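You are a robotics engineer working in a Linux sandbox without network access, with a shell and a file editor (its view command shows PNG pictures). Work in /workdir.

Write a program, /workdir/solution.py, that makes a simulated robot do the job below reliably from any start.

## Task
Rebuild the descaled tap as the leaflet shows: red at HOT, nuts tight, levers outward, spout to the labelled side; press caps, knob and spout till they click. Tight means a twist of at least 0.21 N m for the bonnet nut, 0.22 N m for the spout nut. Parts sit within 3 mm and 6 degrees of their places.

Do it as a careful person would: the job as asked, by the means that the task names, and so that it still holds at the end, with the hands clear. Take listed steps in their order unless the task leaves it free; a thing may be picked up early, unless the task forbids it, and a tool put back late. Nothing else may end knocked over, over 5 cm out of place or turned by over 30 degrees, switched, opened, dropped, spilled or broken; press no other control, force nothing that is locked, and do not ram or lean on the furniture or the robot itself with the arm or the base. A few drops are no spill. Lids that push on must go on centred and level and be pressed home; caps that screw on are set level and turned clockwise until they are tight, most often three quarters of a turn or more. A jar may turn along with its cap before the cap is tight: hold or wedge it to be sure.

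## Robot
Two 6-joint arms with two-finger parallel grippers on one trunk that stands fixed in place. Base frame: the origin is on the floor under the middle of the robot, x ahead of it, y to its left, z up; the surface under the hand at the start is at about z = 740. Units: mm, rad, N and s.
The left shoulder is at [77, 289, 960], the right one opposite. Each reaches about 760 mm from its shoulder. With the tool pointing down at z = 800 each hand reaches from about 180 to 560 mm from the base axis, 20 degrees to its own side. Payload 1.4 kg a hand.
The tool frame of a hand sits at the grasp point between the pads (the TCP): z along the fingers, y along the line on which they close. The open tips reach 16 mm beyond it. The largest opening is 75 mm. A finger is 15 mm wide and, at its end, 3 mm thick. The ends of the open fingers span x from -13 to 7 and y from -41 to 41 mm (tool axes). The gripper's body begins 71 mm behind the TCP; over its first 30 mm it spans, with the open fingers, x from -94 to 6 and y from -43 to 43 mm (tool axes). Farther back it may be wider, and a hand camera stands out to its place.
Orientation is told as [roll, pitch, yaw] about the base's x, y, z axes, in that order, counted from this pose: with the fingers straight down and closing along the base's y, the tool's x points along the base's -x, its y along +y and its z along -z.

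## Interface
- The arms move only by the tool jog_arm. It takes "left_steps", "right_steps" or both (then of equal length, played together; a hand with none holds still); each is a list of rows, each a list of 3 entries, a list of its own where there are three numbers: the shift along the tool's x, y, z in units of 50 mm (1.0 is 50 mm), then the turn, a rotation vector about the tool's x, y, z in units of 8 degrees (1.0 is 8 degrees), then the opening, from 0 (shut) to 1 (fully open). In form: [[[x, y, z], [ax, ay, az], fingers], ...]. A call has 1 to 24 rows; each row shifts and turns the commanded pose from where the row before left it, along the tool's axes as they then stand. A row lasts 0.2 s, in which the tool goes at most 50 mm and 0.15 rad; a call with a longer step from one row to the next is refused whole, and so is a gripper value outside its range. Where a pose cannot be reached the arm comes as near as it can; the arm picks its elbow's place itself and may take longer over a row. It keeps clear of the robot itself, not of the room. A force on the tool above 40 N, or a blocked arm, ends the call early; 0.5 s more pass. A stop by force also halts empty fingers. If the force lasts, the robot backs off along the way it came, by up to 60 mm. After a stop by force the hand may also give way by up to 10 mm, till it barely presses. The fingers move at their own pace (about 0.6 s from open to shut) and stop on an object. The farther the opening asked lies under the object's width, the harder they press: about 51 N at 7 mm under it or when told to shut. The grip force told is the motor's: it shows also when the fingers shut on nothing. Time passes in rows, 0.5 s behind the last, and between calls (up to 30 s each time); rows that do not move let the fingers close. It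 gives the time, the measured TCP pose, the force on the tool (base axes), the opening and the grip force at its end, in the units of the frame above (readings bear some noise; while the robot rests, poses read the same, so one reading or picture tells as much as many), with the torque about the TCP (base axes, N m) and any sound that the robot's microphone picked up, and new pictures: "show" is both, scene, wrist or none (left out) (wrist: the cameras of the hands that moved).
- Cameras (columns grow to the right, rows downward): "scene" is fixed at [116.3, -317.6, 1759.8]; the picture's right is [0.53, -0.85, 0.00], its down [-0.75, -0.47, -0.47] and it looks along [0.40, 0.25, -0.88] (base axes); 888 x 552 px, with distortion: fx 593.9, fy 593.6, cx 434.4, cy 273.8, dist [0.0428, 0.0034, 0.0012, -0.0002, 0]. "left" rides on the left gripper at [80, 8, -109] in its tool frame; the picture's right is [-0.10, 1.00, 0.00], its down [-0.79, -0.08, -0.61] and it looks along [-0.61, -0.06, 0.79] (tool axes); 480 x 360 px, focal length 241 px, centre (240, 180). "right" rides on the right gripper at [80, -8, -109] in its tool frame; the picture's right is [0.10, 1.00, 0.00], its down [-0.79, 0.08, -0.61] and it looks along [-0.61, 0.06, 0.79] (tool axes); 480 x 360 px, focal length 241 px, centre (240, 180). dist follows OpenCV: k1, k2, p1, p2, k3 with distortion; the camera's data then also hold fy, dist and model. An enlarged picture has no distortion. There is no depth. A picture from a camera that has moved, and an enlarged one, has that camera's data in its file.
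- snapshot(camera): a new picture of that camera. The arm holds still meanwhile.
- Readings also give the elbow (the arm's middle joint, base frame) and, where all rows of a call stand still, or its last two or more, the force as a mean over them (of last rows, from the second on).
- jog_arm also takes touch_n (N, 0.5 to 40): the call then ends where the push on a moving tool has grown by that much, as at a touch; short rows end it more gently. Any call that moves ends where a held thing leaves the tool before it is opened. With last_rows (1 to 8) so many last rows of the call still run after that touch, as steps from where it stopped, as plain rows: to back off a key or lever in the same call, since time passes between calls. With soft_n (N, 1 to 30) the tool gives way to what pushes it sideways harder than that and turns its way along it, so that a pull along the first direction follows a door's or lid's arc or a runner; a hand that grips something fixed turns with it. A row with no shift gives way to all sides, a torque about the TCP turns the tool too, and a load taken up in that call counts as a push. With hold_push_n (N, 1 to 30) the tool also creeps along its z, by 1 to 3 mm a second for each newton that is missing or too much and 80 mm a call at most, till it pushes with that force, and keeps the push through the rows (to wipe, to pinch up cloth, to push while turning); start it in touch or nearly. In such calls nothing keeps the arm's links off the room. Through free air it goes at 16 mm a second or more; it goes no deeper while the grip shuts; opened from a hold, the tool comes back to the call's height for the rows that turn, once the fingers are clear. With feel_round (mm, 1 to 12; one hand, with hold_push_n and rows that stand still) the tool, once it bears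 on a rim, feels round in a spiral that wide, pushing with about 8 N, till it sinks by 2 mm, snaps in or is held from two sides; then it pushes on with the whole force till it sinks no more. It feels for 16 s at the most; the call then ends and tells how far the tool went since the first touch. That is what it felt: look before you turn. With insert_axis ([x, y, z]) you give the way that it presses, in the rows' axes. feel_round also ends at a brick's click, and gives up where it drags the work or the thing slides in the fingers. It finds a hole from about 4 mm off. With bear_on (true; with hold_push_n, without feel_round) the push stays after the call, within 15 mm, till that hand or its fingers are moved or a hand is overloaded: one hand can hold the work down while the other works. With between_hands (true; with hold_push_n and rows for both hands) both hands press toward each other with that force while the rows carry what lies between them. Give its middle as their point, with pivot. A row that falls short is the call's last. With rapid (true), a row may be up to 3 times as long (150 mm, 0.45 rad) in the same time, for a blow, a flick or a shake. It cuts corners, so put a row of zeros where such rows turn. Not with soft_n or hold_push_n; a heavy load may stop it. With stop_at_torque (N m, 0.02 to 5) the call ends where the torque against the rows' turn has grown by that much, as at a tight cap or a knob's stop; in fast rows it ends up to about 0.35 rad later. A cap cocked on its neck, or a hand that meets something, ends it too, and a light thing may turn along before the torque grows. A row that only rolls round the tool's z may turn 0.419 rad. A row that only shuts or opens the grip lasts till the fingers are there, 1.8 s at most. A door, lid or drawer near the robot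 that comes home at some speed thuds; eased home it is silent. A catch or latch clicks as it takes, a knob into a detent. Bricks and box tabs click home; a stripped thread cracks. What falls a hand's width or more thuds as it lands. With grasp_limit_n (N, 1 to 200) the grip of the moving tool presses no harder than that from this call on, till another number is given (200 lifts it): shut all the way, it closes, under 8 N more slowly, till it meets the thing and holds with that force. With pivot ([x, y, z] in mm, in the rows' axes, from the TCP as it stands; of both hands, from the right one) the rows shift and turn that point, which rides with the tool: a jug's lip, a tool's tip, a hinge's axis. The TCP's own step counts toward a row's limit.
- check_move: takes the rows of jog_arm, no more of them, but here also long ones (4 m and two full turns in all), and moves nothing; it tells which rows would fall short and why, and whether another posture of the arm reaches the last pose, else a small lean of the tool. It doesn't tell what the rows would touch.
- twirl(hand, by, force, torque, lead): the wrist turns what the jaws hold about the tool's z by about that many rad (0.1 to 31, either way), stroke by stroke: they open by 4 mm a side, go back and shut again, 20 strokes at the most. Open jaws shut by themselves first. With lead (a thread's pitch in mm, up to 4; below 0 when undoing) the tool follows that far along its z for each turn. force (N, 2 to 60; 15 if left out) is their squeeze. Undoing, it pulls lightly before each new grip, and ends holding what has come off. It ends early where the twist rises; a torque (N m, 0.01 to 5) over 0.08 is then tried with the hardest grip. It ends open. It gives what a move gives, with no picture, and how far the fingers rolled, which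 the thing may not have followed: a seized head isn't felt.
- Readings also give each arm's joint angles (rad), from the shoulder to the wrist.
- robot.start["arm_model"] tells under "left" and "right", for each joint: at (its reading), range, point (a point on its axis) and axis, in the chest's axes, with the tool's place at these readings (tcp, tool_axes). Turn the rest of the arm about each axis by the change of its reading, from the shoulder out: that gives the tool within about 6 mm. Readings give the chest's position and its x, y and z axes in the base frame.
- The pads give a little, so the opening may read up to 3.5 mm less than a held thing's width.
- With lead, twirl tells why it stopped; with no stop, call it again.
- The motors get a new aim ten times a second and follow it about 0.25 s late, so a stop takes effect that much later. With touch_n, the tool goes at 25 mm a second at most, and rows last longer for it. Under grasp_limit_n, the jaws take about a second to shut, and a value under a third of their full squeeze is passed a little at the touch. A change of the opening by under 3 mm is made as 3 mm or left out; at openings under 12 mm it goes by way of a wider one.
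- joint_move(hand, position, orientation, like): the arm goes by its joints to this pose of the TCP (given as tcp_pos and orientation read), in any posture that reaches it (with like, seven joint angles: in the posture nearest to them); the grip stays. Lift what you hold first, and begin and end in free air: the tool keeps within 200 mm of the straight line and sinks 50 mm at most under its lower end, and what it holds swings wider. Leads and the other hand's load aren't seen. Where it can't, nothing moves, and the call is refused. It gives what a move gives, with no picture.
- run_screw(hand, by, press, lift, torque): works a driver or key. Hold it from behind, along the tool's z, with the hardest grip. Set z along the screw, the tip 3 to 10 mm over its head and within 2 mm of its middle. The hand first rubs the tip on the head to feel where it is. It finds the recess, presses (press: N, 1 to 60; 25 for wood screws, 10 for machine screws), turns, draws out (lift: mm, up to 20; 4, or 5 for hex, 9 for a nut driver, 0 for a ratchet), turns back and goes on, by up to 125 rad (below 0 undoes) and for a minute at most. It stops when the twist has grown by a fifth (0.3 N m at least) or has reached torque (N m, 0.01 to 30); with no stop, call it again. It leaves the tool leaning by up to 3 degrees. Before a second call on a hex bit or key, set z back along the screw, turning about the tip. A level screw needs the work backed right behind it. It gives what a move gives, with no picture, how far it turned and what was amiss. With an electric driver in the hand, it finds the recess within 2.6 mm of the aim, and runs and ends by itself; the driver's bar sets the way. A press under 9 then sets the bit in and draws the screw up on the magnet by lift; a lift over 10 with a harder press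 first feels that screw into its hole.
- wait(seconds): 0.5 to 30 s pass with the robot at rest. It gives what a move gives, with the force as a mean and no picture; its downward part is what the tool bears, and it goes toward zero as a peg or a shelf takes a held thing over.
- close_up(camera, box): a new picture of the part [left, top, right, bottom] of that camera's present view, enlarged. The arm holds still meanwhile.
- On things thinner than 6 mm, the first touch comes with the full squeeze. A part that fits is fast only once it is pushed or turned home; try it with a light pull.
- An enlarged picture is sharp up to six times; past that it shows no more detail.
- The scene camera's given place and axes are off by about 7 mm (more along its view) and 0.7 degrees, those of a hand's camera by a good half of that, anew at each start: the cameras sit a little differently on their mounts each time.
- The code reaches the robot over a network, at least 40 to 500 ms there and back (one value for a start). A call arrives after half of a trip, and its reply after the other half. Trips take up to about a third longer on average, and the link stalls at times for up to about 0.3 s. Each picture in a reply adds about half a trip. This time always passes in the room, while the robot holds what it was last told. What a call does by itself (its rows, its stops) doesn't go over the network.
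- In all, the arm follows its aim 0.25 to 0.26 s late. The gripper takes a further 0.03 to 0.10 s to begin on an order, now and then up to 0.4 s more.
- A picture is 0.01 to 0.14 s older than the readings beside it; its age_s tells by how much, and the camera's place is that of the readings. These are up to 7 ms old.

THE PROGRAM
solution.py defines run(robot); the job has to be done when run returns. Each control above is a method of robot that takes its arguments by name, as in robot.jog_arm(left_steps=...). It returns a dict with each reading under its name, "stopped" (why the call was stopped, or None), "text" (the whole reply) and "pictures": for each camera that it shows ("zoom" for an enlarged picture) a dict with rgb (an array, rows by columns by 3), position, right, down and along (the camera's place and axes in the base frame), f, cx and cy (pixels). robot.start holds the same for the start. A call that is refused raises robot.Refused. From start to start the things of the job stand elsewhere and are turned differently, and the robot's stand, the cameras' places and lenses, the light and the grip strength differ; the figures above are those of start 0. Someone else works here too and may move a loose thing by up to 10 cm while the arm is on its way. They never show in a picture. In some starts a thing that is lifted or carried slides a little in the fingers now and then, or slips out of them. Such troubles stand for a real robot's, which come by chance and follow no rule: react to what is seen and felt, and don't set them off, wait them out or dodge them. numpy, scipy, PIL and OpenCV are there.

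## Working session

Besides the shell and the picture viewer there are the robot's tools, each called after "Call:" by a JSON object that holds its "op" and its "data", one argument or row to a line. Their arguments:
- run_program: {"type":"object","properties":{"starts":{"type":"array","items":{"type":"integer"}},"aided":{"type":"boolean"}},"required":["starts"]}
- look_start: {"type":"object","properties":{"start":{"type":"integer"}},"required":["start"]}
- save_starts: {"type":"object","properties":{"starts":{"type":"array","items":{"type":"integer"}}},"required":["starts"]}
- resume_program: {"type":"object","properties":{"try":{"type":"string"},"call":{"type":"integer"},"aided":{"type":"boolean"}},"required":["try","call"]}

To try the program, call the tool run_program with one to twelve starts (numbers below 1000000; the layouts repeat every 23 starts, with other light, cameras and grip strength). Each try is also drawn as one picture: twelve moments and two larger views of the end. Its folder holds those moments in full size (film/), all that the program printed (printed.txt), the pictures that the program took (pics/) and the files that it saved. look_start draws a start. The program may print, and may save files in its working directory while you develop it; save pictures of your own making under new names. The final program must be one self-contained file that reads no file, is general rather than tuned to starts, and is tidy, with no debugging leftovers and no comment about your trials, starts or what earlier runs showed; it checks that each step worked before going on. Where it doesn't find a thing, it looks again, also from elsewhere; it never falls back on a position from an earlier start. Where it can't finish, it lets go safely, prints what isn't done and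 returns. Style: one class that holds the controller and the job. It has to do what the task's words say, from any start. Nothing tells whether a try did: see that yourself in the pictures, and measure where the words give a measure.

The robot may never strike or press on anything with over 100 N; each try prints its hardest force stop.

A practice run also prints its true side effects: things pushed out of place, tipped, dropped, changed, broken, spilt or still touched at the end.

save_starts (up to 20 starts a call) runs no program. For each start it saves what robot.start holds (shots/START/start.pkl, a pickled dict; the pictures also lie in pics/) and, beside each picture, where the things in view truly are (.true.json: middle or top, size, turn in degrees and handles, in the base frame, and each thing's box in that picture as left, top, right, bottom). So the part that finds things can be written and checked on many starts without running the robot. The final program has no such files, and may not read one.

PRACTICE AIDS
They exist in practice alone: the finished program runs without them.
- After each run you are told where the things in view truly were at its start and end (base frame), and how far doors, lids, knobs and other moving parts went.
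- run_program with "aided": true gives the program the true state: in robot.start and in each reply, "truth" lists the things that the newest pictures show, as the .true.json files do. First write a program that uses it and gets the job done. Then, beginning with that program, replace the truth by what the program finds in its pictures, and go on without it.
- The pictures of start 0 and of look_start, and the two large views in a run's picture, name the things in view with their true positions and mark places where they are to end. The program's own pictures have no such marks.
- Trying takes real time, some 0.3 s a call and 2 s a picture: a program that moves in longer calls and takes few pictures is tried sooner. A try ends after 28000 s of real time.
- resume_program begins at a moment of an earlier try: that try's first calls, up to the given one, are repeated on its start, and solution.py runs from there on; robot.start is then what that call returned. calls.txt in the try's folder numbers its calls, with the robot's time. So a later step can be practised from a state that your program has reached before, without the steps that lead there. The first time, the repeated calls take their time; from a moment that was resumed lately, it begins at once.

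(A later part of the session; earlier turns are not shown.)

```bash
cd /workdir && cat src/c_const.py src/m_motion.py
```

```text
# The joints: how far each trails its aim (moving up, moving down), and how it answers a short kick.
LAG = np.array([[6, 30, 12, 22, 18, 15], [-6, -37, -25, -22, -18, -15]]) / 1000
KICK = np.array([15, 45, 0, 30, 26, 19]) / 1000
PULSE_YIELD = np.array([0.45, 0.6, 1, 0.44, 0.33, 0.37])
LONGEST_PULSE = np.array([5, 8, 1, 14, 14, 20]) / 1000
SCATTER = np.array([1.5, 2.0, 0, 0.8, 0.6, 0.6]) / 1000
SHOULDER, ELBOW = 1, 2
STIFFNESS = np.array([80, 80, 80, 10, 10, 10]) * 1000.0
STRAIGHTEST_ELBOW = 0.5

# How far an arm's joint zeros, base and camera may be off, and what a calibrated arm still misses.
CALIBRATION_SPREAD = np.r_[[0.03] * 6, 14, 14, 2.5, 0.004, 0.004, 0.015, 0.3, 0.3, 0.3, [0.005] * 3]
MODEL_ERROR = np.array([0.8, 0.8, 0.8, 0.004, 0.004, 0.004])

TABLE = 740.0
OVERHEAD = 235.0
HOVER = 4.0
TRAVEL_GAP = 20.0
STROKE = 60 * DEG
TIGHT = 0.4
RELAY_COST = 12.0
ATTEMPTS = 7
PUSHES = np.array([2, 5, 8, 11, 15, 19, 23, 27, 31, 34])


class Setback(Exception):
    """A step did not work as planned."""


class TapBuilder:
    def __init__(self, robot):
        self.robot, self.clicked = robot, False
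        self.scene_camera = self.camera_pose(robot.start['pictures']['scene'])
        self.arms = self.left, self.right = self.make_arm('left'), self.make_arm('right')
        self.tap, self.rack, self.hot_side = None, None, 0
        self.parts = [Record(name=name, colour=colour, kind=KINDS[name], solids=SHAPES[name], state='lost', pose=None,
                             seat=None, grip=None, on_post=False, tight=False) for name, colour, _ in STEPS]

    @staticmethod
    def camera_pose(picture):
        axes = np.array([picture['right'], picture['down'], picture['along']]).T
        return frame(picture['position'], Rotation.from_matrix(axes).as_matrix())

    # ------------------------------------------------------------------------------------------------------ kinematics

    def make_arm(self, name):
        start = self.robot.start
        model = start['arm_model'][name]
        chest = frame(start['chest position'], np.array(start['chest axes']).T)
        tool = Rotation.from_matrix(np.array(model['tool_axes']).T).as_matrix()
        arm = Record(name=name, side=1 if name == 'left' else -1, at=np.array(model['at'])[JOINTS],
                     limits=np.array(model['range'])[JOINTS], points=apply(chest, np.array(model['point'])[JOINTS]),
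                     axes=unit(np.array(model['axis'])[JOINTS] @ chest[:3, :3].T), home=chest @ frame(model['tcp'], tool),
                     base=np.eye(4), zero=np.zeros(6), lag=LAG.copy(), kick=np.zeros((2, 6)),
                     opening=75.0, sightings=[], fit=np.zeros(18), held=None, in_step=False, post=None,
                     fingers_seen=False)
        arm.q, arm.aim = arm.at.copy(), arm.at.copy()
        self.read(arm, start)
        arm.mount = inverse(arm.reading) @ self.camera_pose(start['pictures'][name])
        arm.given_mount = arm.mount.copy()
        return arm

    @staticmethod
    def forward(arm, q):
        """The tool's pose and Jacobian at the joint angles q."""
        rotation, shift, points, axes = np.eye(3), np.zeros(3), [], []
        for point, axis, angle in zip(arm.points, arm.axes, q - arm.at):
            points.append(rotation @ point + shift)
            axes.append(rotation @ axis)
            rotation = rotation @ turn(axis * angle)
            shift = points[-1] - rotation @ point
        pose, axes = frame(shift, rotation) @ arm.home, np.array(axes)
        return pose, np.vstack([np.cross(axes, pose[:3, 3] - points).T, axes.T])

    def solve(self, arm, pose, q=None):
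        """The joint readings at which the tool truly stands at pose, or None if that is out of reach."""
        goal, weight = inverse(arm.base) @ pose, np.array([1, 1, 1, 200, 200, 200])
        if q is None:
            q = np.array([bearing(goal[:3, 3] - arm.points[0]), 0.8, 1.2, 0.9, 1.57, 0.0])
        q = q + arm.zero
        low, high = arm.limits[:, 0] + 0.06, arm.limits[:, 1] - 0.06
        low[2] = STRAIGHTEST_ELBOW
        for _ in range(25):
            now, jacobian = self.forward(arm, q)
            error = difference(now, goal) * weight
            if norm(error) < 0.02:
                return q - arm.zero
            step = np.linalg.lstsq(jacobian * weight[:, None], error, rcond=None)[0]
            q = np.clip(q + step / max(1, 2.5 * np.abs(step).max()), low, high)
        return None

    def tool(self, arm, q=None):
        """Where the tool truly is, now or at the joint readings q."""
        return arm.base @ self.forward(arm, arm.zero + (arm.q if q is None else q))[0]

    def jacobian(self, arm, point, q=None):
        """How a point that rides with the tool moves, and how the tool turns, with each joint."""
        pose, jacobian = self.forward(arm, arm.zero + (arm.q if q is None else q))
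        jacobian = np.kron(np.eye(2), arm.base[:3, :3]) @ jacobian
        jacobian[:3] += np.cross(jacobian[3:].T, point - (arm.base @ pose)[:3, 3]).T
        return jacobian

    # ---------------------------------------------------------------------------------------------------------- motion

    def read(self, arm, reply):
        rotation = Rotation.from_euler('xyz', reply[arm.name + '_orientation']).as_matrix() @ FINGERS_DOWN
        arm.reading = frame(reply[arm.name + '_tcp_pos'], rotation)
        arm.width, arm.grip = reply[arm.name + '_width'], reply[arm.name + '_grasp_force']
        arm.force, arm.torque = (np.array(reply[arm.name + key]) for key in ('_contact_force', '_wrist_torque'))
        q = np.array(reply[arm.name + '_joint angles'])[JOINTS]
        pose, jacobian = self.forward(arm, q)
        weight = np.array([3, 3, 3, 1000, 1000, 1000])
        arm.q = q + np.linalg.lstsq(np.vstack([jacobian * weight[:, None], 1400 * np.eye(6)]),
                                    np.r_[difference(pose, arm.reading) * weight, np.zeros(6)], rcond=None)[0]

    def call(self, control, **arguments):
        reply = getattr(self.robot, control)(**arguments)
        if 'left_tcp_pos' in reply:
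            for arm in self.arms:
                self.read(arm, reply)
        self.clicked |= bool(re.search('heard:.*(snap|click)', reply.get('text', '')))
        return reply

    def synchronise(self, arm):
        """Gives the arm an absolute command, so that the aim of its motors is known again."""
        pose = self.forward(arm, arm.q)[0]
        orientation = Rotation.from_matrix(pose[:3, :3] @ FINGERS_DOWN).as_euler('xyz')
        arm.aim = arm.q.copy()
        self.call('joint_move', hand=arm.name, position=pose[:3, 3].tolist(), orientation=orientation.tolist())
        arm.in_step = True

    def send(self, arm, aims, **options):
        """Plays joint aims as rows.  Returns why the robot stopped, or None."""
        if not arm.in_step:
            self.synchronise(arm)
        rows, row_aims, aim, pose = [], [], arm.aim, self.forward(arm, arm.aim)[0]
        for goal in aims:
            step = difference(pose, self.forward(arm, goal)[0])
            pieces = int(max(norm(step[:3]) / 48, norm(step[3:]) / 0.14)) + 1
            for piece in range(1, pieces + 1):
                row_aims.append(aim + (goal - aim) * piece / pieces)
                after = self.forward(arm, row_aims[-1])[0]
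                step = difference(np.eye(4), inverse(pose) @ after)
                rows.append([(step[:3] / 50).tolist(), (step[3:] / (8 * DEG)).tolist(), arm.opening / 75])
                pose = after
            aim = goal
        calls = -(-len(rows) // 24)
        for batch in np.array_split(np.arange(len(rows)), calls):
            reply = self.call('jog_arm', **{arm.name + '_steps': [rows[i] for i in batch]}, **options)
            arm.aim = row_aims[batch[-1]]
            if reply['stopped'] or 'out of reach' in reply['text']:
                arm.aim, arm.in_step = arm.q.copy(), False
                return reply['stopped'] or 'it fell short'
        return None

    @staticmethod
    def led(arm, q, travel):
        """The aim that brings the joints to q against their friction when they move the way of travel."""
        middle, half = arm.lag.mean(0), (arm.lag[0] - arm.lag[1]) / 2
        return q + middle + half * np.clip(travel / 0.001, -1, 1)

    def follow(self, arm, path, **options):
        """Moves along a path of joint readings, slowing down toward its end so as not to overshoot.  Learns from the end
        how far each joint trails its aim."""
        lengths = np.abs(np.diff([arm.q, *path], axis=0)).max(1)
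        pieces = (lengths / (0.018 + 0.45 * (lengths.sum() - lengths.cumsum()))).astype(int) + 1
        path = np.vstack([np.linspace(a, b, count + 1)[1:] for a, b, count in zip([arm.q, *path], path, pieces)])
        travel = np.diff(np.vstack([arm.q, path]), axis=0)
        aims = [self.led(arm, q, way) for q, way in zip(path, travel)]
        before = arm.q
        stopped = self.send(arm, aims + aims[-1:], **options)
        OUT.setdefault('ends', []).append((self.robot.n, arm.name, arm.held and arm.held.name, arm.q, path[-1], travel[-1], arm.aim, difference(self.tool(arm, path[-1]), self.tool(arm))))  # DEV
        if not stopped:
            for j in np.flatnonzero((np.abs(travel[-1]) > 0.001) & ((arm.q - before) * np.sign(travel[-1]) > 0.03)):
                way = int(travel[-1, j] < 0)
                arm.lag[way, j] += 0.5 * np.clip(arm.aim[j] - arm.q[j] - arm.lag[way, j], -0.015, 0.015)
        return stopped

    def line(self, arm, start, end, stride, q):
        """Joint readings along a straight line between two poses of the tool."""
        step = difference(start, end)
        count = int(max(norm(step[:3]), 250 * norm(step[3:])) / stride) + 1
        path = []
        for i in range(1, count + 1):
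            found = self.solve(arm, motion(step * i / count, start[:3, 3]) @ start, path[-1] if path else q)
            if found is not None:
                path.append(found)
            elif i == count:
                raise Setback('a pose is out of reach')
        return path

    def lines(self, arm, poses, stride):
        path = [arm.q]
        for start, end in zip([self.tool(arm), *poses], poses):
            path += self.line(arm, start, end, stride, path[-1])
        return path[1:]

    def move(self, arm, pose, stride=20, **options):
        return self.follow(arm, self.lines(arm, [pose], stride), **options)

    def loaded(self, arm, q, force, point):
        """The aim at which the tool, held up at q, pushes straight down at a point with that force."""
        bend = self.jacobian(arm, point, q)[:3].T @ (-force * UP) / STIFFNESS
        return self.led(arm, q, bend) + bend

    def ease(self, arm):
        """Takes the load off an arm, a little at a time, without moving it."""
        aim = self.led(arm, arm.q, np.zeros(6))
        self.send(arm, np.linspace(arm.aim, aim, int(np.abs(aim - arm.aim).max() / 0.04) + 2)[1:])

    def set_fingers(self, arm, opening, **options):
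        arm.opening = opening
        self.send(arm, [arm.aim] * 3, **options)

    def pulse(self, arm, step):
        """Moves the joints by a few mrad each with one short kick, as they would stick and jump under a steady aim."""
        step = step / max(1.0, (np.abs(step) / LONGEST_PULSE).max())
        sign, size, way = np.sign(step), np.abs(step), ((step < 0).astype(int), np.arange(6))
        before, rest = arm.q, arm.q + arm.lag.mean(0)
        kick = sign * (KICK + arm.kick[way] + size / PULSE_YIELD)
        self.expect(self.send(arm, [rest, rest, rest + kick, rest + step, rest + step]))
        gone = sign * (arm.q - before)
        OUT.setdefault('pulses', []).append((arm.name, before, step, kick, arm.q - before))  # DEV
        change = np.where(gone < 0.0005, np.maximum(size, 0.0012), 0.5 * (size - gone)) / PULSE_YIELD
        arm.kick[way] = np.clip(arm.kick[way] + np.abs(sign) * np.clip(change, -0.008, 0.005), -0.6 * KICK, 0.6 * KICK)
        crept = (arm.q - before) * (sign == 0)
        arm.lag -= np.clip(crept, -0.004, 0.004) * (np.abs(crept) > 0.003)

    def settle(self, arm, pose, point, tolerance, tries):
        """Brings a point of the tool to within tolerance of where it is with the tool at pose."""
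        scale = np.r_[tolerance, [3 * DEG] * 3]
        for _ in range(tries):
            now = self.tool(arm) @ frame(point)
            error = difference(now, pose @ frame(point)) / scale
            step = self.best_step(self.jacobian(arm, now[:3, 3]) / scale[:, None], error)
            if np.abs(error).max() < 1 or not step.any():
                return
            self.pulse(arm, step)

    @staticmethod
    def best_step(jacobian, error):
        """The joint step that is likely to leave the least error, given that every joint that moves also scatters.
        The elbow is left out: it jumps too far."""
        best, least = np.zeros(6), np.inf
        reach = np.linalg.norm(jacobian, axis=0)
        for choice in range(1, 64):
            used = np.array([choice >> j & 1 for j in range(6)], bool)
            step = np.zeros(6)
            step[used] = np.linalg.lstsq(np.vstack([jacobian[:, used], np.diag(0.2 * reach[used])]),
                                         np.r_[error, np.zeros(used.sum())], rcond=None)[0]
            cost = norm(error - jacobian @ step) ** 2 + norm(reach * np.hypot(0.25 * step, SCATTER * used)) ** 2
            if cost < least and not used[ELBOW] and np.abs(step[used]).min() > 0.0006:
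                best, least = step, cost
        return best

    def dip(self, arm, depth):
        """Lowers the tool with the shoulder alone, so that the other joints keep still, and gently, so that it stops on
        whatever it meets.  Returns how far it sank."""
        before, rest = self.tool(arm), arm.q + arm.lag.mean(0)
        goal = arm.q[SHOULDER] + depth / -self.jacobian(arm, before[:3, 3])[2, SHOULDER]
        lead, aim = 0.9 * LAG[0, SHOULDER], rest.copy()
        while lead < 1.7 * LAG[0, SHOULDER] and goal - arm.q[SHOULDER] > 0.002:
            start, aim = aim, rest.copy()
            aim[SHOULDER] = goal + lead
            self.expect(self.send(arm, [*np.linspace(start, aim, int(norm(aim - start) / 0.008) + 2)[1:], aim]))
            print('      dip lead %.0f left %.1f' % (lead * 1000, (goal - arm.q[SHOULDER]) * 1000), arm.force)  # DEV
            lead += np.clip(goal - arm.q[SHOULDER], 0.004, 0.012)
        return before[2, 3] - self.tool(arm)[2, 3]


    def bear_down(self, arm, point, done, limit=PUSHES[-1]):
        """Pushes down at a point, harder and harder, till done() holds.  The shoulder alone moves; the other joints only
        take up their share of the load.  Returns whether it came to hold."""
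        rest, bend = arm.q + arm.lag.mean(0), -self.jacobian(arm, point)[2] / STIFFNESS
        for force in PUSHES[PUSHES <= limit]:
            aim = rest + force * bend
            aim[SHOULDER] += arm.q[SHOULDER] + LAG[0, SHOULDER] - rest[SHOULDER]
            self.expect(self.send(arm, [*np.linspace(arm.aim, aim, 5)[1:], aim]))
            print('    bear', force, arm.force)  # DEV
            if done():
                return True
        return False
```

```bash
cd /workdir && cat src/q_handle.py
```

```text
    # ------------------------------------------------------------------------------------------------------- measuring

    @staticmethod
    def extent(body):
        """The middle of a body, in its own frame, and the span that shows all of it."""
        points = skin(Record(pose=np.eye(4), solids=body.solids))
        return (points.min(0) + points.max(0)) / 2, norm(np.ptp(points, axis=0)) + 22

    @staticmethod
    def height(part):
        return part.pose[2, 3] - part.seat[2, 3]

    def match(self, views, part, grid, turns, spread, others):
        """Finds a part in the views among the shifts and turns, and fits it.  Returns the matched share.  The spout is
        placed by its foot alone."""
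        body = Record(pose=part.pose, solids=part.solids[:1] if part.name == 'spout' else part.solids)
        middle = self.extent(body)[0]
        blur = max(1.5, 0.4 * pixels_per_mm(views[0], apply(body.pose, middle)))
        body.pose = search(views, body, grid, turns, blur, others)[1]
        share = refine(views, body, middle, spread, others)
        part.pose = body.pose
        self.note('match', views, [part], others, share)  # DEV
        return share

    @staticmethod
    def find_bow(views, spout, others):
        """Swings the spout's pose round its riser to where its bow shows.  Returns how well it does."""
        for reach, step, blur in (180, 2.5, 3), (3, 0.5, 1.5):
            bow = Record(pose=spout.pose, solids=spout.solids[2:])
            grid = shifts(both_ways(UP, 4, 0.8), both_ways(spout.pose[:3, 0], 1.6, 0.8))
            score, swung = search(views, bow, grid, both_ways(spout.pose[:3, 2], reach * DEG, step * DEG), blur, others)
            spout.pose = frame(spout.pose[:3, 3], swung[:3, :3])
        print('    bow', round(score, 2), round(bearing(spout.pose[:3, 0]) / DEG, 1))  # DEV
        return score

    def surroundings(self, part):
        """What may hide a standing part.  The rack is taken as a little lower, lest it seem to hide what stands on it."""
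        return self.grippers() + [Record(pose=shifted(body.pose, -5 * UP), solids=body.solids) if body is self.rack else body
                                  for body in self.bodies(part)]

    def sight_loose(self, arm, part, reach):
        """Measures a standing part with a hand's camera.  Returns whether it is within reach mm of where it was."""
        before, (middle, span), grid = part.pose, self.extent(part), level_grid(reach, 0.8)
        turns = both_ways(UP, min(part.kind.period / 2, reach * DEG), 4 * DEG)
        lean = 0.02 if part.name == 'rod' or part.on_post else 0.001
        spread = [5, 5, 0.2 * reach, lean, lean, 0.1 if part.kind.period else 1e-4]
        if part.name == 'rod':
            middle, span = part.kind.hold, 70
        elif part.name == 'spout':
            middle, span, turns, spread = STUB * UP, 50, UNTURNED, [0.3, 0.3, 0.3, 1e-4, 1e-4, 1e-4]
            grid = shifts(both_ways(self.tool(arm)[:3, 1], reach, 0.4), both_ways(UP, reach / 2, 0.4))
        view = self.look(arm, apply(before, middle), span + 2 * reach)
        if self.match([view], part, grid, turns, spread, self.surroundings(part)) > 0.55:
            return True
        part.pose = before
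        return False

    def register(self, view, at):
        """Corrects the pose of an enlarged view by what is fast on the tap so far."""
        fixed, others = self.landmarks()
        edges = outline(view, fixed, others)
        if len(edges) >= 30:
            motions = shifts(both_ways(view.pose[:3, 0], 6, 0.4), both_ways(view.pose[:3, 1], 6, 0.4))
            moved = motions[rate(view, edges, motions, max(1.5, 0.3 * pixels_per_mm(view, at))).argmax()]
            moved, _, share = align([(view, edges)], at, [3, 3, 3, 0.004, 0.004, 0.004], (4, 3, 2, 1.5), moved)
            view.pose = inverse(moved) @ view.pose
            self.note('register', [view], fixed, others, share)  # DEV

    def look_from_both(self, arm, part):
        """Views of a part at the tap from both hands, and what may hide it in them.  Notes where the tools truly are."""
        views = []
        for eye in arm, self.other(arm):
            given = self.camera(eye)
            for index, (x, z, span) in enumerate(part.kind.sights):
                at = apply(part.pose, [x, 0, z])
                views.append(self.look(eye, at, span))
                if index == 0:
                    self.register(views[-1], at)
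                    given = views[-1].pose
                views[-1].pose = given
            eye.seen = given @ inverse(eye.mount)
        return views, [Record(pose=eye.seen, solids=fingers(eye.width)) for eye in self.arms] + self.bodies(part)

    def sight_held(self, arm, reach):
        """Measures, from both hands, where the held part is over the tap.  Returns how high it is over its seat."""
        part, tool = arm.held, self.tool(arm)
        self.check_grip(arm)
        part.pose = tool @ part.grip
        views, others = self.look_from_both(arm, part)
        spread, fits = [2, 2, 2, 0.02, 0.02, 0.05 if part.kind.period else 1e-4], []
        yaws = both_ways(UP, 2 * reach * DEG * (part.name == 'lever'), 3 * DEG)
        for reach, turns in (reach, yaws), (12, both_ways(tool[:3, 1], 24 * DEG, 6 * DEG)):
            part.pose = arm.seen @ part.grip
            grid = shifts(*(both_ways(axis, limit, max(0.5, limit / 16)) for axis, limit in zip(tool[:3, :3].T, (reach, 2, reach))))
            fits.append((self.match(views, part, grid, turns, spread, others) - 0.05 * len(fits), part.pose))
            if fits[0][0] > 0.72:
                break
        share, pose = max(fits, key=lambda fit: fit[0])
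        print('    held', 'cam', difference(tool, arm.seen)[:3], 'grip change', difference(arm.seen @ part.grip, pose) * [1, 1, 1, 57, 57, 57], np.array([f[0] for f in fits]))  # DEV
        if share >= 0.45:
            part.grip = inverse(arm.seen) @ pose
        part.pose = arm.seen @ part.grip
        if share < 0.45:
            raise Setback('it cannot be seen in the hand')
        return self.height(part)

    def sight_placed(self, arm, part, reach):
        """Measures, from both hands, a part that is on its post.  Returns whether it was seen there."""
        views, others = self.look_from_both(arm, part)
        spread, fits = [1, 1, 2, 0.06, 0.06, 0.05 if part.kind.period else 1e-4], [(0.62, part.pose)]
        heights = np.unique(np.maximum(self.height(part) + both_ways(1, reach, 5), 0))
        guesses = [part.pose] + [shifted(part.seat, height * UP) for height in heights]
        if part.name == 'lever':
            guesses = [part.seat @ DROOP, part.seat, part.pose]
        for part.pose in guesses:
            turns = TIPPED * (1 if len(fits) == 1 else 1.5)
            grid = shifts(both_ways(UP, 3, 0.5))
            if part.name == 'lever':
                turns = both_ways(UP, 90 * DEG, 2 * DEG)
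            elif part.name == 'bonnet nut':
                turns = both_ways(UP, 30 * DEG, 5 * DEG)
            elif part.name in ('rod', 'spout'):
                turns = np.vstack([0.2 * TIPPED, 0.4 * TIPPED[1:]])
            elif part.name == 'knob':
                turns, grid = UNTURNED, shifts(*(both_ways(axis, 6, 0.6) for axis in np.eye(3)))
            fits.append((self.match(views, part, grid, turns, spread, others), part.pose))
            if fits[-1][0] > 0.85:
                break
        share, part.pose = max(fits, key=lambda fit: fit[0])
        print('    placed', difference(part.seat, part.pose) * [1, 1, 1, 57, 57, 57], np.array([f[0] for f in fits[1:]]))  # DEV
        return share > fits[0][0] and (part.name != 'spout' or self.find_bow(views, part, others) > 0.3)

    def sight_washer(self, arm, part):
        """Looks down into a post.  Returns whether grey rubber shows at its bottom, with bare brass above."""
        at = self.over_seat(part, 75)[:3, 3]
        yaw = bearing(at - arm.points[0])
        self.travel(arm, self.raised(arm, frame(at - 10 * unit((at - arm.points[0]) * [1, 1, 0]) + 125 * UP, leaning(20 * DEG, yaw)), 0))
        view = self.look(arm, at, 60)
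        self.register(view, at)

        def warmth_of(*circles):
            points = apply(part.seat, np.vstack([circle(r, z)[:, :3] for r, z in circles]))
            return warmth(view, points[~hidden(points, view.pose[:3, 3], [self.tap])])

        rim, wall, bottom = warmth_of((11.3, 24.1)), warmth_of((8.6, 15), (8.6, 18)), warmth_of((5.5, 10), (6.5, 10))
        print('    washer', rim, wall, bottom, view.pose[:3, 3] - at)  # DEV
        self.note('bore', [view], [Record(pose=part.seat, solids=part.solids)], [self.tap], bottom)  # DEV
        return bottom < 0.35 * rim < wall

    def tip_height(self, arm):
        """How high the fingertips are over the table, as the hand's camera sees it."""
        at = apply(self.tool(arm), FINGERTIP)
        view = self.look(arm, at - 10 * UP, 100)
        self.register(view, at)
        return apply(view.pose @ inverse(arm.mount), FINGERTIP)[2]

    # -------------------------------------------------------------------------------------------------------- handling

    def other(self, arm):
        return self.left if arm is self.right else self.right

    @staticmethod
    def way_out(part, tool):
        """The shift by which open fingers leave a part: upward, but not through the spout's bow."""
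        return -65 * tool[:3, 2] if part.name == 'spout' else 40 * UP

    @staticmethod
    def is_gripping(arm, part):
        return -6 < arm.width - SOFT.get(part.name, part.kind.width) < 3.5

    def check_grip(self, arm):
        if not self.is_gripping(arm, arm.held):
            raise Setback('it has slipped')

    def grasp(self, arm, part, grip):
        """Shuts the fingers on a part with the tool at grip, following the part to where it is seen."""
        relative, out = inverse(part.pose) @ grip, self.way_out(part, grip)
        self.make_room(arm, grip[:3, 3])
        arm.in_step, arm.opening = False, part.kind.opening
        self.travel(arm, shifted(grip, out))
        for distance, reach in (1, 16), (0.35, 5), (0.07, 3):
            if distance < 1:
                self.expect(self.move(arm, shifted(part.pose @ relative, distance * out), 6))
            if not self.sight_loose(arm, part, reach):
                part.state = 'lost'
                raise Setback('it is not where it was')
            print('    take', distance, part.pose[:3, 3], difference(part.pose @ relative, self.tool(arm)) * [1, 1, 1, 57, 57, 57])  # DEV
        self.settle(arm, part.pose @ relative, FINGERTIP, (1.0, 1.0, 0.7), 10)
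        print('    settled', difference(part.pose @ relative, self.tool(arm)) * [1, 1, 1, 57, 57, 57])  # DEV
        self.set_fingers(arm, SOFT.get(part.name, 0), grasp_limit_n=part.kind.squeeze)
        print('    width', arm.width, arm.grip)  # DEV
        if not self.is_gripping(arm, part):
            raise Setback('the fingers missed it')
        if part.name in SOFT:
            part.solids = [squashed(SHAPES[part.name][0], (arm.width + 0.6) / part.kind.width)]
            part.pose = frame(part.pose[:3, 3], turn((bearing(self.tool(arm)[:3, 1]) - np.pi / 2) * UP))
        part.grip = inverse(self.tool(arm)) @ part.pose
        part.grip[1, 3] -= apply(part.grip, part.kind.hold)[1]
        part.state, arm.held = 'held', part

    def lift(self, arm, height=40):
        self.expect(self.move(arm, shifted(self.tool(arm), height * UP), 6))

    def carrying(self, arm, pose, grip):
        """The tool's pose that brings the held part to a pose; any part but a lever is turned to suit the planned grip."""
        tool = pose @ inverse(arm.held.grip)
        return tool if arm.held.name == 'lever' else spin(bearing(grip[:3, 1]) - bearing(tool[:3, 1]), pose[:3, 3]) @ tool

    def let_go(self, arm, pose):
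        """Leaves the held part at a pose.  Rubber is let spring back between the fingers."""
        part = arm.held
        if part.name in SOFT:
            for opening in np.arange(arm.opening + 3.1, part.kind.width + 4, 3.1):
                self.set_fingers(arm, opening)
        else:
            self.ease(arm)
        self.set_fingers(arm, part.kind.opening)
        part.pose, part.solids, part.state, arm.held = pose, SHAPES[part.name], 'loose', None
        self.expect(self.move(arm, shifted(self.tool(arm), self.way_out(part, self.tool(arm))), 7))

    def put_down(self, arm, stop, grip):
        """Sets the held part on the table."""
        tool = self.carrying(arm, stop, grip)
        self.make_room(arm, stop[:3, 3])
        self.travel(arm, shifted(tool, 25 * UP))
        self.expect(self.move(arm, shifted(tool, 4 * UP), 6))
        aim = self.loaded(arm, self.lines(arm, [shifted(tool, -UP)], 10)[-1], 0.5, stop[:3, 3])
        self.expect(self.send(arm, [(arm.aim + aim) / 2, aim, aim, aim]))
        pose = self.tool(arm) @ arm.held.grip
        self.let_go(arm, frame([*pose[:2, 3], TABLE], turn(bearing(pose[:3, 0]) * UP)))

    # --------------------------------------------------------------------------------------------------------- fitting

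    @staticmethod
    def over_seat(part, height):
        """A part's pose over its seat, with its bottom at a height over the table."""
        return shifted(part.seat, (height - part.kind.seat) * UP)

    def line_up(self, arm, gate):
        """Brings the held part to just over a gate, so that a dip of the shoulder takes it straight in."""
        part = arm.held
        for attempt in range(12):
            dip = self.jacobian(arm, part.pose[:3, 3])[:3, SHOULDER]
            height = part.pose[2, 3] - TABLE - gate
            near = 1 < height < HOVER + 3
            goal = shifted(self.over_seat(part, gate), ((height if near else HOVER) + 1) * dip / dip[2] - UP)
            step = difference(part.pose, self.carrying(arm, goal, self.tool(arm)) @ part.grip)
            print('    line_up', gate, 'h %.1f' % height, step * [1, 1, 1, 57, 57, 57])  # DEV
            askew = norm(step[3:]) > (2 + 0.2 * attempt) * DEG
            if near and not askew and norm(step[:2]) < 0.6 + 0.07 * attempt:
                return
            point = (self.tool(arm) @ part.grip)[:3, 3]
            if askew or norm(step[:2]) > 4 or step[2] < -5:
                tool = motion(step, point) @ self.tool(arm)
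                self.expect(self.follow(arm, self.lines(arm, [shifted(tool, max(8, -step[2]) * UP), shifted(tool, UP)], 4)))
            else:
                tool = shifted(self.tool(arm), 0.85 * step[:3])
            self.settle(arm, tool, part.grip[:3, 3], (0.4, 0.4, 2.0), 5)
            self.sight_held(arm, 3)
        raise Setback('it does not line up')

    def aim_at_rod(self, arm, knob):
        """The rod has play in its guide, so the knob goes to where the rod is seen."""
        rod = next(part for part in self.parts if part.name == 'rod')
        if not self.sight_placed(arm, rod, 0):
            raise Setback('the rod cannot be seen')
        knob.seat = frame([*apply(rod.pose, 90 * UP)[:2], knob.seat[2, 3]])

    def insert(self, arm, grip):
        """Takes the held part through its gates."""
        part, self.clicked = arm.held, False
        self.stand_by(self.other(arm))
        self.travel(arm, self.carrying(arm, self.over_seat(part, part.kind.gates[0] + 14), grip))
        self.sight_held(arm, 8)
        for gate in part.kind.gates:
            depth = min(part.kind.entry, gate - part.kind.seat)
            for attempt in range(5):
                if part.name == 'knob':
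                    self.aim_at_rod(arm, part)
                self.line_up(arm, gate)
                self.dip(arm, part.pose[2, 3] - TABLE - gate + depth)
                if part.name in SOFT:
                    break
                self.sight_held(arm, 7)
                print('    gate', gate, 'at %.1f' % (part.pose[2, 3] - TABLE - gate), difference(part.seat, part.pose) * [1, 1, 0, 57, 57, 0])  # DEV
                if part.pose[2, 3] - TABLE < gate - 2 or self.clicked:
                    break
                self.lift(arm, 12)
                self.sight_held(arm, 5)
            else:
                raise Setback('it does not go on')
            part.on_post = True

    def lower(self, arm, height):
        """Lets the held part slide down its post till it is at a height over its seat."""
        part = arm.held
        self.expect(self.move(arm, shifted(self.tool(arm), part.seat[:3, 3] + height * UP - part.pose[:3, 3]), 4))

    def is_home(self, part, tolerance):
        return (self.clicked or part.name not in CLICKING) and self.height(part) < tolerance

    def bring_home(self, arm):
        """Presses the held part, which is on its post, into its seat."""
        part = arm.held

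        def home():
            self.sight_held(arm, 7)
            return self.clicked or self.is_home(part, 0.8)

        if self.height(part) > 9 and part.name not in PUSHED:
            self.lower(arm, 5 if part.name in CLICKING else 1)
        self.bear_down(arm, part.pose[:3, 3], home, PUSHES[-2] if part.name in (*PUSHED, *CLICKING) else 11)

    def push_home(self, arm, part, limit):
        """Presses a part that stands on its post down with the fingertips."""
        arm.opening, top = PUSHED[part.name]
        point = apply(part.pose, top * UP)
        turned = (leaning(tilt, bearing(point - arm.points[0])) for tilt in part.kind.tilts)
        poses = [frame(point + 8 * UP, rotation) @ frame(-FINGERTIP) for rotation in turned]
        strains = [self.strain(arm, [pose, shifted(pose, -25 * UP)], np.zeros((1, 3)), part.kind) for pose in poses]
        over = poses[np.argmin(np.maximum(strains, 1))]
        self.expect(self.follow(arm, self.lines(arm, [shifted(over, 15 * UP), over], 5)))
        for attempt in range(6):
            if not self.sight_placed(arm, part, 0):
                return
            ahead, dip = self.height(part) / 4, self.jacobian(arm, point)[:3, SHOULDER]
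            step = apply(part.pose, top * UP) - apply(arm.seen, FINGERTIP) - ahead * UP
            aside = step - step[2] * dip / dip[2]
            print('    aim', aside, step[2])  # DEV
            if norm(aside) < 0.7 + 0.15 * attempt:
                break
            self.settle(arm, shifted(self.tool(arm), 0.8 * aside), FINGERTIP, (0.4, 0.4, 2.0), 5)
        self.dip(arm, -step[2] - ahead - 1)

        def home():
            part.pose = shifted(part.seat, min(self.height(part), self.tip_height(arm) - part.seat[2, 3] - top) * UP)
            print('      tip at %.1f' % self.height(part))  # DEV
            return self.clicked or self.is_home(part, 0.3)

        self.bear_down(arm, point, home, limit)
        self.ease(arm)
        self.lift(arm, 25)

    def see_home(self, arm, part):
        """Checks that a part which was let go of is in its seat, and presses it home if it is not."""
        for attempt in range(6):
            if part.name == 'washer' and self.sight_washer(arm, part):
                return
            if not self.sight_placed(arm, part, 15):
                part.state = 'lost'
                raise Setback('it is not on its post')
            if self.is_home(part, 1.8) and lean_of(part.pose) < (8 if part.name == 'lever' else 5) * DEG:
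                return
            if part.name not in PUSHED:
                break
            self.push_home(arm, part, 5 + 3 * attempt if lean_of(part.pose) > 8 * DEG else PUSHES[-1])
        raise Setback('it does not go home')
```

```bash
cd /workdir && cat src/q_screw.py src/q_swing.py src/r_job.py src/b_vkinds.py src/b_uparts.py src/b_tap.py
```

```text
    # -------------------------------------------------------------------------------------------------------- screwing

    def arc(self, arm, pose, axis, start, end):
        """Joint readings that take the tool clockwise round an axis, between two angles from a pose."""
        path = [arm.q]
        for angle in np.linspace(start, end, int(abs(end - start) / (4 * DEG)) + 2):
            path.append(self.solve(arm, spin(-angle, axis) @ pose, path[-1]))
            if path[-1] is None:
                raise Setback('a pose is out of reach')
        return path[1:]

    def twist(self, arm, pose, axis, start, end, **options):
        """Turns a nut between two angles, bearing lightly on it.  Returns whether the torque stopped it."""
        path = self.arc(arm, pose, axis, start, end)
        aims = [self.led(arm, q, q - before) - 2 * self.jacobian(arm, axis, q)[2] / STIFFNESS for before, q in zip(path, path[1:])]
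        stopped = self.send(arm, aims + aims[-1:], **options)
        print('    twist %.0f %.0f' % (start / DEG, end / DEG), arm.torque[2], arm.width, stopped or '')  # DEV
        if stopped and 'torque' not in stopped:
            self.expect(stopped)
        return bool(stopped)

    def screw(self, arm, grip):
        """Turns the held nut, stroke by stroke, till it is tight.  Strokes start at the heading of the planned grip."""
        part = arm.held
        axis, idle, heights = (self.tool(arm) @ part.grip)[:3, 3], [], [self.height(part)]
        angle = min(wrap(bearing(grip[:3, 1]) - bearing(self.tool(arm)[:3, 1])), STROKE - 5 * DEG)
        pose = spin(angle, axis) @ self.tool(arm)
        for stroke in range(1, 61):
            stopped = self.twist(arm, pose, axis, angle, STROKE, stop_at_torque=0.25)
            if stopped:
                angle = wrap(bearing(pose[:3, 1]) - bearing(self.tool(arm)[:3, 1]))
            else:
                angle = STROKE
                idle.append(arm.torque[2])
            friction = np.median(idle[:5]) if idle else 0.15
            while arm.torque[2] - friction < TIGHT and angle < STROKE:
                self.twist(arm, pose, axis, angle, angle + 3 * DEG)
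                angle += 3 * DEG
            part.tight = arm.torque[2] - friction >= TIGHT and self.is_gripping(arm, part)
            self.ease(arm)
            self.set_fingers(arm, part.kind.opening + 2)
            part.state, arm.held = 'loose', None
            if part.tight:
                return self.lift(arm)
            self.expect(self.follow(arm, self.arc(arm, shifted(pose, -2 * UP), axis, angle, 0)[::2] + self.arc(arm, shifted(pose, -2 * UP), axis, 0, 0)[:1]))
            if stroke % 4 == 1 and self.sight_placed(arm, part, 0):
                heights.append(self.height(part))
                pose, axis = shifted(pose, (heights[-1] - heights[-2]) * UP), axis + (heights[-1] - heights[-2]) * UP
                if len(heights) > 5 and heights[-1] > max(heights[-4] - 0.5, 1.0):
                    raise Setback('it does not take the thread')
            self.set_fingers(arm, 0, grasp_limit_n=part.kind.squeeze)
            angle = 0
        raise Setback('it does not get tight')

    # --------------------------------------------------------------------------------------------------- straightening

    @staticmethod
    def offset(part):
        """The level shift that takes a part's handle to its place."""
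        point = HANDLES[part.name][0]
        return (apply(part.seat, point) - apply(part.pose, point)) * [1, 1, 0]

    def pinch(self, part):
        """How to nudge a part's handle toward its place by shutting the fingers: the arm, the tool's pose, the opening."""
        point, width, _ = HANDLES[part.name]
        now, step = apply(part.pose, point), self.offset(part)
        across = step if part.name == 'knob' else part.pose[:3, 1]
        step = unit(across) * np.clip(step @ unit(across), -18, 18)
        jaws = Record(width=width, opening=width + 2 * norm(step) + (8 if part.name == 'knob' else 14))
        obstacles = self.obstacles(part)
        obstacles = obstacles[np.linalg.norm(obstacles[:, :2] - now[:2], axis=1) > 10]
        options = []
        for arm in self.arms:
            if (now[1] - self.tap.pose[1, 3]) * arm.side > -60:
                for aside in -105, -90, -75, 75, 90, 105:
                    yaw = bearing(across) + aside * DEG
                    swing = wrap(yaw - bearing(now - arm.points[0]))
                    for tilt in np.arange(8, 57, 8) * DEG if abs(swing) < 2 else ():
                        pose = frame(now + step, leaning(tilt, yaw)) @ frame(-FINGERTIP)
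                        cost = self.strain(arm, [pose, shifted(pose, self.way_out(part, pose))], obstacles, jaws)
                        options.append((cost + swing ** 2 + (abs(aside) != 90) + (tilt / (30 * DEG) - 1) ** 2, arm, pose))
        cost, arm, pose = min(options, key=lambda option: option[0], default=(np.inf, None, None))
        if cost == np.inf:
            raise Setback('no grip reaches it')
        return arm, pose, jaws.opening

    def nudge(self, part):
        """Shuts the fingers lightly round a part's handle, centred on where it is to go."""
        arm, pose, opening = self.pinch(part)
        out = self.way_out(part, pose)
        self.stand_by(self.other(arm))
        arm.post, arm.opening = None, opening
        self.travel(arm, shifted(pose, out))
        try:
            for share in 0.4, 0, 0:
                self.look_from_both(arm, part)
                goal = shifted(pose, share * out + (self.tool(arm) - arm.seen)[:3, 3])
                if norm((goal - self.tool(arm))[:3, 3]) > 6:
                    self.expect(self.move(arm, goal, 6))
                else:
                    self.settle(arm, goal, FINGERTIP, (0.5, 0.5, 2.0), 6)
            self.set_fingers(arm, 0, grasp_limit_n=10)
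            print('    nudged', arm.width, difference(goal, self.tool(arm))[:3])  # DEV
            self.set_fingers(arm, opening)
        finally:
            self.move(arm, shifted(self.tool(arm), out), 7)

    def straighten(self):
        """Sees to it that the levers point outward, the spout ahead and the knob stands over its guide, as far as they
        are on.  Returns the names of those that do not."""
        askew = []
        for part in self.parts:
            if part.state != 'fitted' or part.name not in HANDLES:
                continue
            for attempt in range(ATTEMPTS + 1):
                try:
                    for arm in self.arms:
                        self.stand_by(arm)
                    seen = self.sight_placed(self.right, part, 0)
                    print('    straight?', part.name, seen, self.offset(part))  # DEV
                    if seen and norm(self.offset(part)) < HANDLES[part.name][2] * (1 + attempt / 20):
                        break
                    if seen and attempt < ATTEMPTS:
                        self.nudge(part)
                except Setback as setback:
                    print(f'{part.name}: {setback}')
            else:
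                askew.append(part.name)
        return askew

    # ------------------------------------------------------------------------------------------------------------ the job

    def prepare(self):
        self.find_tap()
        for arm in self.right, self.left:
            self.calibrate_from_above(arm)
        self.hot_side = 1 if self.hot_side >= 0 else -1
        self.find_lost()
        for arm in self.left, self.right:
            self.calibrate_close_by(arm)

    def seat(self, name, post):
        side = post * self.hot_side
        place = [GUIDE if name in ('rod', 'knob') else 0, side * SIDE_POST, KINDS[name].seat]
        return self.tap.pose @ frame(place, turn((np.pi if name == 'spout' else side * np.pi / 2) * UP))

    def choose(self, name, colour, seat):
        """Of the loose parts of a kind, the one that is easiest to take to a seat."""
        parts = [part for part in self.parts if (part.name, part.colour, part.state) == (name, colour, 'loose')]
        if not parts:
            raise Setback('it cannot be found')
        seating = self.grips(parts[0], seat, True)
        part = min(parts, key=lambda part: (self.best_carry(self.grips(part, part.pose), seating)[0], part.pose[0, 3]))
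        part.seat = seat
        return part

    def best_grip(self, part, pose):
        """The arm and the tool's pose that are best for working on a part on its post."""
        grips = self.grips(part, pose, True)
        if not grips:
            raise Setback('no grip reaches it')
        return min(grips.values(), key=lambda grip: grip[0])[1:]

    def fetch(self, part):
        """Picks a part up, by way of a stop on the table if need be.  Returns the arm and the grip at the seat."""
        for _ in range(3):
            arm, taking, leaving, stop = self.plan(part)
            print('##', part.name, arm.name, 'relay' if stop is not None else '', 'tilt', round(np.arccos(-taking[2, 2]) / DEG), 'yaw', round(bearing(taking[:3, 2]) / DEG), round(bearing(leaving[:3, 2]) / DEG), 'call', self.robot.n)  # DEV
            self.grasp(arm, part, taking)
            part.on_post = False
            self.lift(arm)
            if stop is None:
                return arm, leaving
            self.put_down(arm, stop, leaving)
        raise Setback('no grip reaches it')

    def regrasp(self, part):
        """Takes hold of a part again that stands on its post.  Returns the arm and the grip."""
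        arm, grip = self.best_grip(part, part.pose)
        slack = wrap(bearing(grip[:3, 1]) - bearing(part.pose[:3, 0]), STROKE) if part.name == 'bonnet nut' else 0
        self.grasp(arm, part, spin(-(slack % STROKE), part.pose[:3, 3]) @ grip)
        self.stand_by(self.other(arm))
        return arm, grip

    def mount(self, part, arm, grip):
        """Takes a part on from wherever it is to its seat."""
        seat = part.seat
        if part.state == 'loose':
            fast = part.on_post and (self.clicked or self.height(part) < (3.5 if 'nut' in part.name else 1.8))
            arm, grip = self.regrasp(part) if fast else self.fetch(part)
        self.carry = arm, grip
        if not part.on_post:
            try:
                self.insert(arm, grip)
            finally:
                part.seat = seat
        if 'nut' in part.name:
            if self.height(part) > 12:
                self.lower(arm, 7)
            if self.sight_held(arm, 7) > 3.5:
                self.dip(arm, self.height(part) - 3)
                self.sight_held(arm, 7)
            self.screw(arm, grip)
        else:
            if part.name not in SOFT and not self.clicked:
                self.bring_home(arm)
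            self.let_go(arm, part.pose)
        self.see_home(arm, part)

    def recover(self, part):
        """After a setback: gets the hands clear, and finds out where the part is."""
        for arm in self.arms:
            arm.in_step = False
            if arm.held and not self.is_gripping(arm, arm.held):
                part.pose, part.solids, part.state, arm.held = self.tool(arm) @ part.grip, SHAPES[part.name], 'lost', None
            if arm.held and part.on_post:
                self.let_go(arm, self.tool(arm) @ part.grip)
            elif arm.post is None:
                if not arm.held:
                    self.set_fingers(arm, max(arm.width, part.kind.opening))
                clear = shifted(self.tool(arm), 40 * UP if arm.held else self.way_out(part, self.tool(arm)))
                self.move(arm, self.raised(arm, clear, 0), 6)
        if part.state == 'lost':
            part.on_post = False
            self.find_lost(part.pose[:3, 3])

    def fit(self, name, colour, post):
        """Does one step of the leaflet."""
        part, self.carry, self.clicked = None, (None, None), False
        if name == 'spout':
            self.parts[-1].state = 'lost'
            self.find_lost()
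        for _ in range(ATTEMPTS):
            if not part or not (part.state == 'held' or part.on_post):
                part = self.choose(name, colour, self.seat(name, post))
            try:
                self.mount(part, *self.carry)
            except Setback as setback:
                print(f'{name}: {setback}')
                self.recover(part)
                continue
            part.state = 'fitted'
            if name not in (*HANDLES, 'rod'):
                part.pose = part.seat
            return
        raise Setback('it keeps failing')

def kind(hold, width, squeeze, gates, seat, sights, period=0, headings=(), tilts=range(8, 57, 6), entry=7.0):
    """How a kind of part is handled.  hold: how high up the fingertips take it; width and squeeze (N): the grip there.
    gates: the heights over the table at which its bottom meets something on its way down; entry: how far it is taken
    past each; seat: the height at which it ends.  sights: the (x, z, span) of what is looked at meanwhile.  Parts that
    are not round have a period, and the headings from which the hand can take them.  Angles are in degrees."""
    return Record(hold=hold * UP, width=width, squeeze=squeeze, gates=gates, entry=entry, seat=seat, sights=sights,
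                  period=period * DEG, keyed=period == 360, headings=np.array(headings) * DEG,
                  tilts=np.array(tilts) * DEG, opening=width + 16.0)


KINDS = {
    'ring': kind(1.2, 48.9, 40, (80,), 50, [(0, -6, 98)]),
    'seal': kind(2, 24.9, 20, (80,), 66, [(0, -2, 70)], entry=1),
    'washer': kind(3.5, 16.5, 20, (80,), 56, [(0, -2, 70)], entry=1),
    'cartridge': kind(21, 15, 40, (80,), 66, [(0, 17, 85)]),
    'bonnet nut': kind(2, 32, 40, (120, 90), 74, [(0, -3, 70)], 60, range(30, 360, 60)),
    'spout nut': kind(10, 35.8, 40, (80,), 58, [(0, 12, 76)]),
    'bell': kind(8, 46.9, 40, (120, 88, 61), 58, [(0, 10, 94)]),
    'lever': kind(2, 25, 40, (120,), 100, [(20, 0, 90)], 360, [*range(-30, 31, 15), *range(135, 226, 15)]),
    'cap': kind(3.5, 17.9, 30, (120,), 113.5, [(0, -4, 70)]),
    'rod': kind(70, 5.9, 30, (68,), 50, [(0, 10, 70), (0, 62, 90)]),
    'knob': kind(4, 16, 45, (140,), 133, [(0, -22, 115)]),
    'spout': kind(STUB + 30, 2 * TUBE, 200, (98,), 98 - STUB, [(0, 22, 90), (BOW, 120, 170)], 360,
                  [*range(100, 131, 3), *range(230, 261, 3)], range(62, 75, 3), 10),
}

# Rubber parts are held by closing the fingers only to these openings.
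SOFT = {'seal': 17.0, 'washer': 13.3}

# Parts that sit tight: the opening with which the fingertips push them home, and the height at which they bear on them.
PUSHED = {'seal': (19.5, 10), 'washer': (0, 10), 'cartridge': (0, 54), 'cap': (0, 12), 'knob': (0, 18)}
CLICKING = 'cap', 'knob', 'spout'

# Parts that stay free to swing: the point by which they are set straight, its width, and how far off it may end.
HANDLES = {'lever': ((47, 0, 3), 11.5, 2.2), 'knob': ((0, 0, 4), 16, 2.0), 'spout': ((2 * BOW, 0, STUB + RISER - 19), 20, 3.0)}

# A lever hangs a little till its cap is on.
DROOP = motion(np.array([0, 0, 0, 0, 4 * DEG, 0]), 12.5 * AHEAD)

# The colours of parts against the table's, as logarithms of ratios; how high the parts in the rack stand.
TINTS = {('seal', None): (-0.4, 0.07, -0.44), ('washer', None): (-0.72, -0.88, -1.0), ('knob', None): (-0.1, -0.3, -0.8),
         ('bonnet nut', None): (-0.13, -0.22, -0.95), ('cap', 'red'): (0.5, -0.6, -0.8), ('cap', 'blue'): (-0.5, -0.3, 0.1)}
RACKED = {'cartridge': 24, 'rod': 0, 'spout': 38 - STUB}

# The leaflet's steps: each part, its colour, and its post (1 on the HOT side, -1 on the COLD side, 0 in the middle).
STEPS = [('ring', None, 1), ('ring', None, 0), ('ring', None, -1),
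         ('seal', None, 0), ('washer', None, 1), ('washer', None, -1),
         ('cartridge', 'red', 1), ('cartridge', 'blue', -1),
         ('bonnet nut', None, 1), ('bonnet nut', None, -1), ('spout nut', None, 0),
         ('bell', None, 1), ('bell', None, -1), ('lever', None, -1), ('lever', None, 1),
         ('cap', 'red', 1), ('cap', 'blue', -1), ('rod', None, 0), ('knob', None, 0), ('spout', None, 0)]


STUB, RISER, BOW, DROP, TUBE = 32.5, 86.3, 48, 22, 8.9


def spout_solids():
    """The riser is left without edges: its chrome mirrors streaks that look more like its outline than its outline does."""
    angles = np.linspace(0, np.pi, 11)
    bow = np.column_stack([BOW * (1 - np.cos(angles)), 0 * angles, STUB + RISER + BOW * np.sin(angles)])
    foot = lathe([(0, 0), (3.7, 0), (4.7, 1), (4.7, STUB), (12.5, STUB), (12.5, STUB + 5.8), (TUBE, STUB + 8.6),
                  (TUBE, STUB + 14), (0, STUB + 14)], rims=[1, 2, 4, 5, 6])
    riser = rod((STUB + 13) * UP, bow[0], TUBE)
    riser.edges = lambda eye: np.zeros((0, 6))
    outlet = lathe([(0, -DROP), (10.1, -DROP), (10.1, 12 - DROP), (TUBE, 12 - DROP), (TUBE, 0), (0, 0)], frame(bow[-1]),
                   rims=[1, 2])
    return [foot, riser, outlet] + [rod(a, b, TUBE) for a, b in zip(bow, bow[1:])]


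SHAPES = {
    'ring': [lathe([(14.3, 0), (24, 0), (24.45, 0.45), (24.45, 6.9), (23.5, 8), (14.3, 8), (13.55, 7.1), (13.55, 0.8)],
                   rims=[2, 3, 4, 5, 6, 7])],
    'washer': [lathe([(3.5, 0), (7.8, 0), (8.25, 0.45), (8.25, 9.55), (7.8, 10), (4.3, 10), (3.5, 9.2)], rims=[2, 3, 6],
                     bends=[4])],
    'seal': [lathe([(9.9, 0), (12, 0), (12.45, 0.45), (12.45, 9.55), (12, 10), (9.9, 10), (9.2, 9.3), (9.2, 0.7)],
                   rims=[2, 3, 6, 7], bends=[4])],
    'cartridge': [lathe([(0, 0), (6.5, 0), (7.5, 1), (7.5, 14), (11.45, 14), (11.45, 18), (7.5, 18), (7.5, 33), (6.5, 34),
                         (3.9, 34), (3.9, 53), (2.9, 54), (0, 54)], rims=[2, 4, 5, 6, 7, 9, 10, 11], bends=[8])],
    'bonnet nut': [lathe([(13.2, 0), (16, 0), (16, 14), (7.83, 14), (7.83, 10), (13.2, 10)], sides=6, rims=[1, 2, 3])],
    'spout nut': [lathe([(13.2, 0), (17.9, 0), (17.9, 28), (13.2, 40), (6.8, 40), (5.55, 38.5), (5.55, 30), (13.2, 22)],
                        rims=[1, 3, 4, 5])],
    'bell': [lathe([(21, 0), (23.45, 0), (23.45, 25), (22.3, 30), (19, 36.5), (13.5, 42), (7.95, 42), (7.95, 39), (21, 27)],
                   rims=[1, 5, 6], bends=[2, 3, 4])],
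    'lever': [lathe([(4.2, 0), (12, 0), (12.5, 0.5), (12.5, 12.5), (12, 13), (5.1, 13), (4.2, 12.1)], rims=[2, 3, 5, 6]),
              lathe([(0, 12), (3.8, 12), (6.2, 56), (5.4, 62), (2.3, 65.3), (0, 65.3)],
                    frame([0, 0, 7], turn([0, np.pi / 2, 0])), rims=[4], bends=[2, 3])],
    'cap': [lathe([(0, 0), (8.95, 0), (8.95, 7.2), (8.05, 10.25), (4.5, 11.6), (0, 12)], rims=[1, 2, 3], bends=[4])],
    'rod': [lathe([(0, 0), (2, 0), (2.95, 1), (2.95, 89), (2, 90), (0, 90)], rims=[2, 3, 4])],
    'knob': [lathe([(0, 0), (8, 0), (8, 7.75), (8, 13.6), (6.95, 15.6), (5.25, 17.3), (0, 18)], rims=[1, 2], bends=[3, 4, 5])],
    'spout': spout_solids(),
}


# --------------------------------------------------------------------------------------------------------------- models
# The tap's frame stands on the table under the middle post, with -x toward the labels.

SIDE_POST = 76.0
GUIDE = 33.0


def tap_solids():
    solids = board(58, 130, 30.3, 2.5) + [block([-42, -95, 30], [42, 95, 49.5])]
    for side in (1, -1):
        corners = [(-58.1, side * y, z) for y, z in ((56, 9.7), (96, 9.7), (96, 23.7), (56, 23.7), (56, 9.7))]
        solids += [block([0, 0, 0], [1, 1, 1], zip(corners, corners[1:])),
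                   lathe([(0, 49), (4.2, 49), (4.2, 50), (0, 50)], frame([-32, side * 61, 0]), rims=[2]),
                   lathe([(0, 50), (12.8, 50), (12.8, 79.6), (12.6, 80), (9.9, 80), (8.7, 78.9), (8.7, 58), (0, 58)],
                         frame([0, side * SIDE_POST, 0]), rims=[3, 5])]
    return solids + [
        lathe([(0, 50), (12.8, 50), (12.8, 66), (8.8, 66), (8.8, 79.3), (8.3, 80), (6, 80), (5.05, 79), (5.05, 58), (0, 58)],
              rims=[2, 4, 7]),
        lathe([(0, 50), (6.75, 50), (6.75, 68), (4, 68), (3.15, 67.2), (3.15, 50)], frame([GUIDE, 0, 0]), rims=[2, 4])]


def rack_solids():
    return board(22, 110, 38, 1)
```

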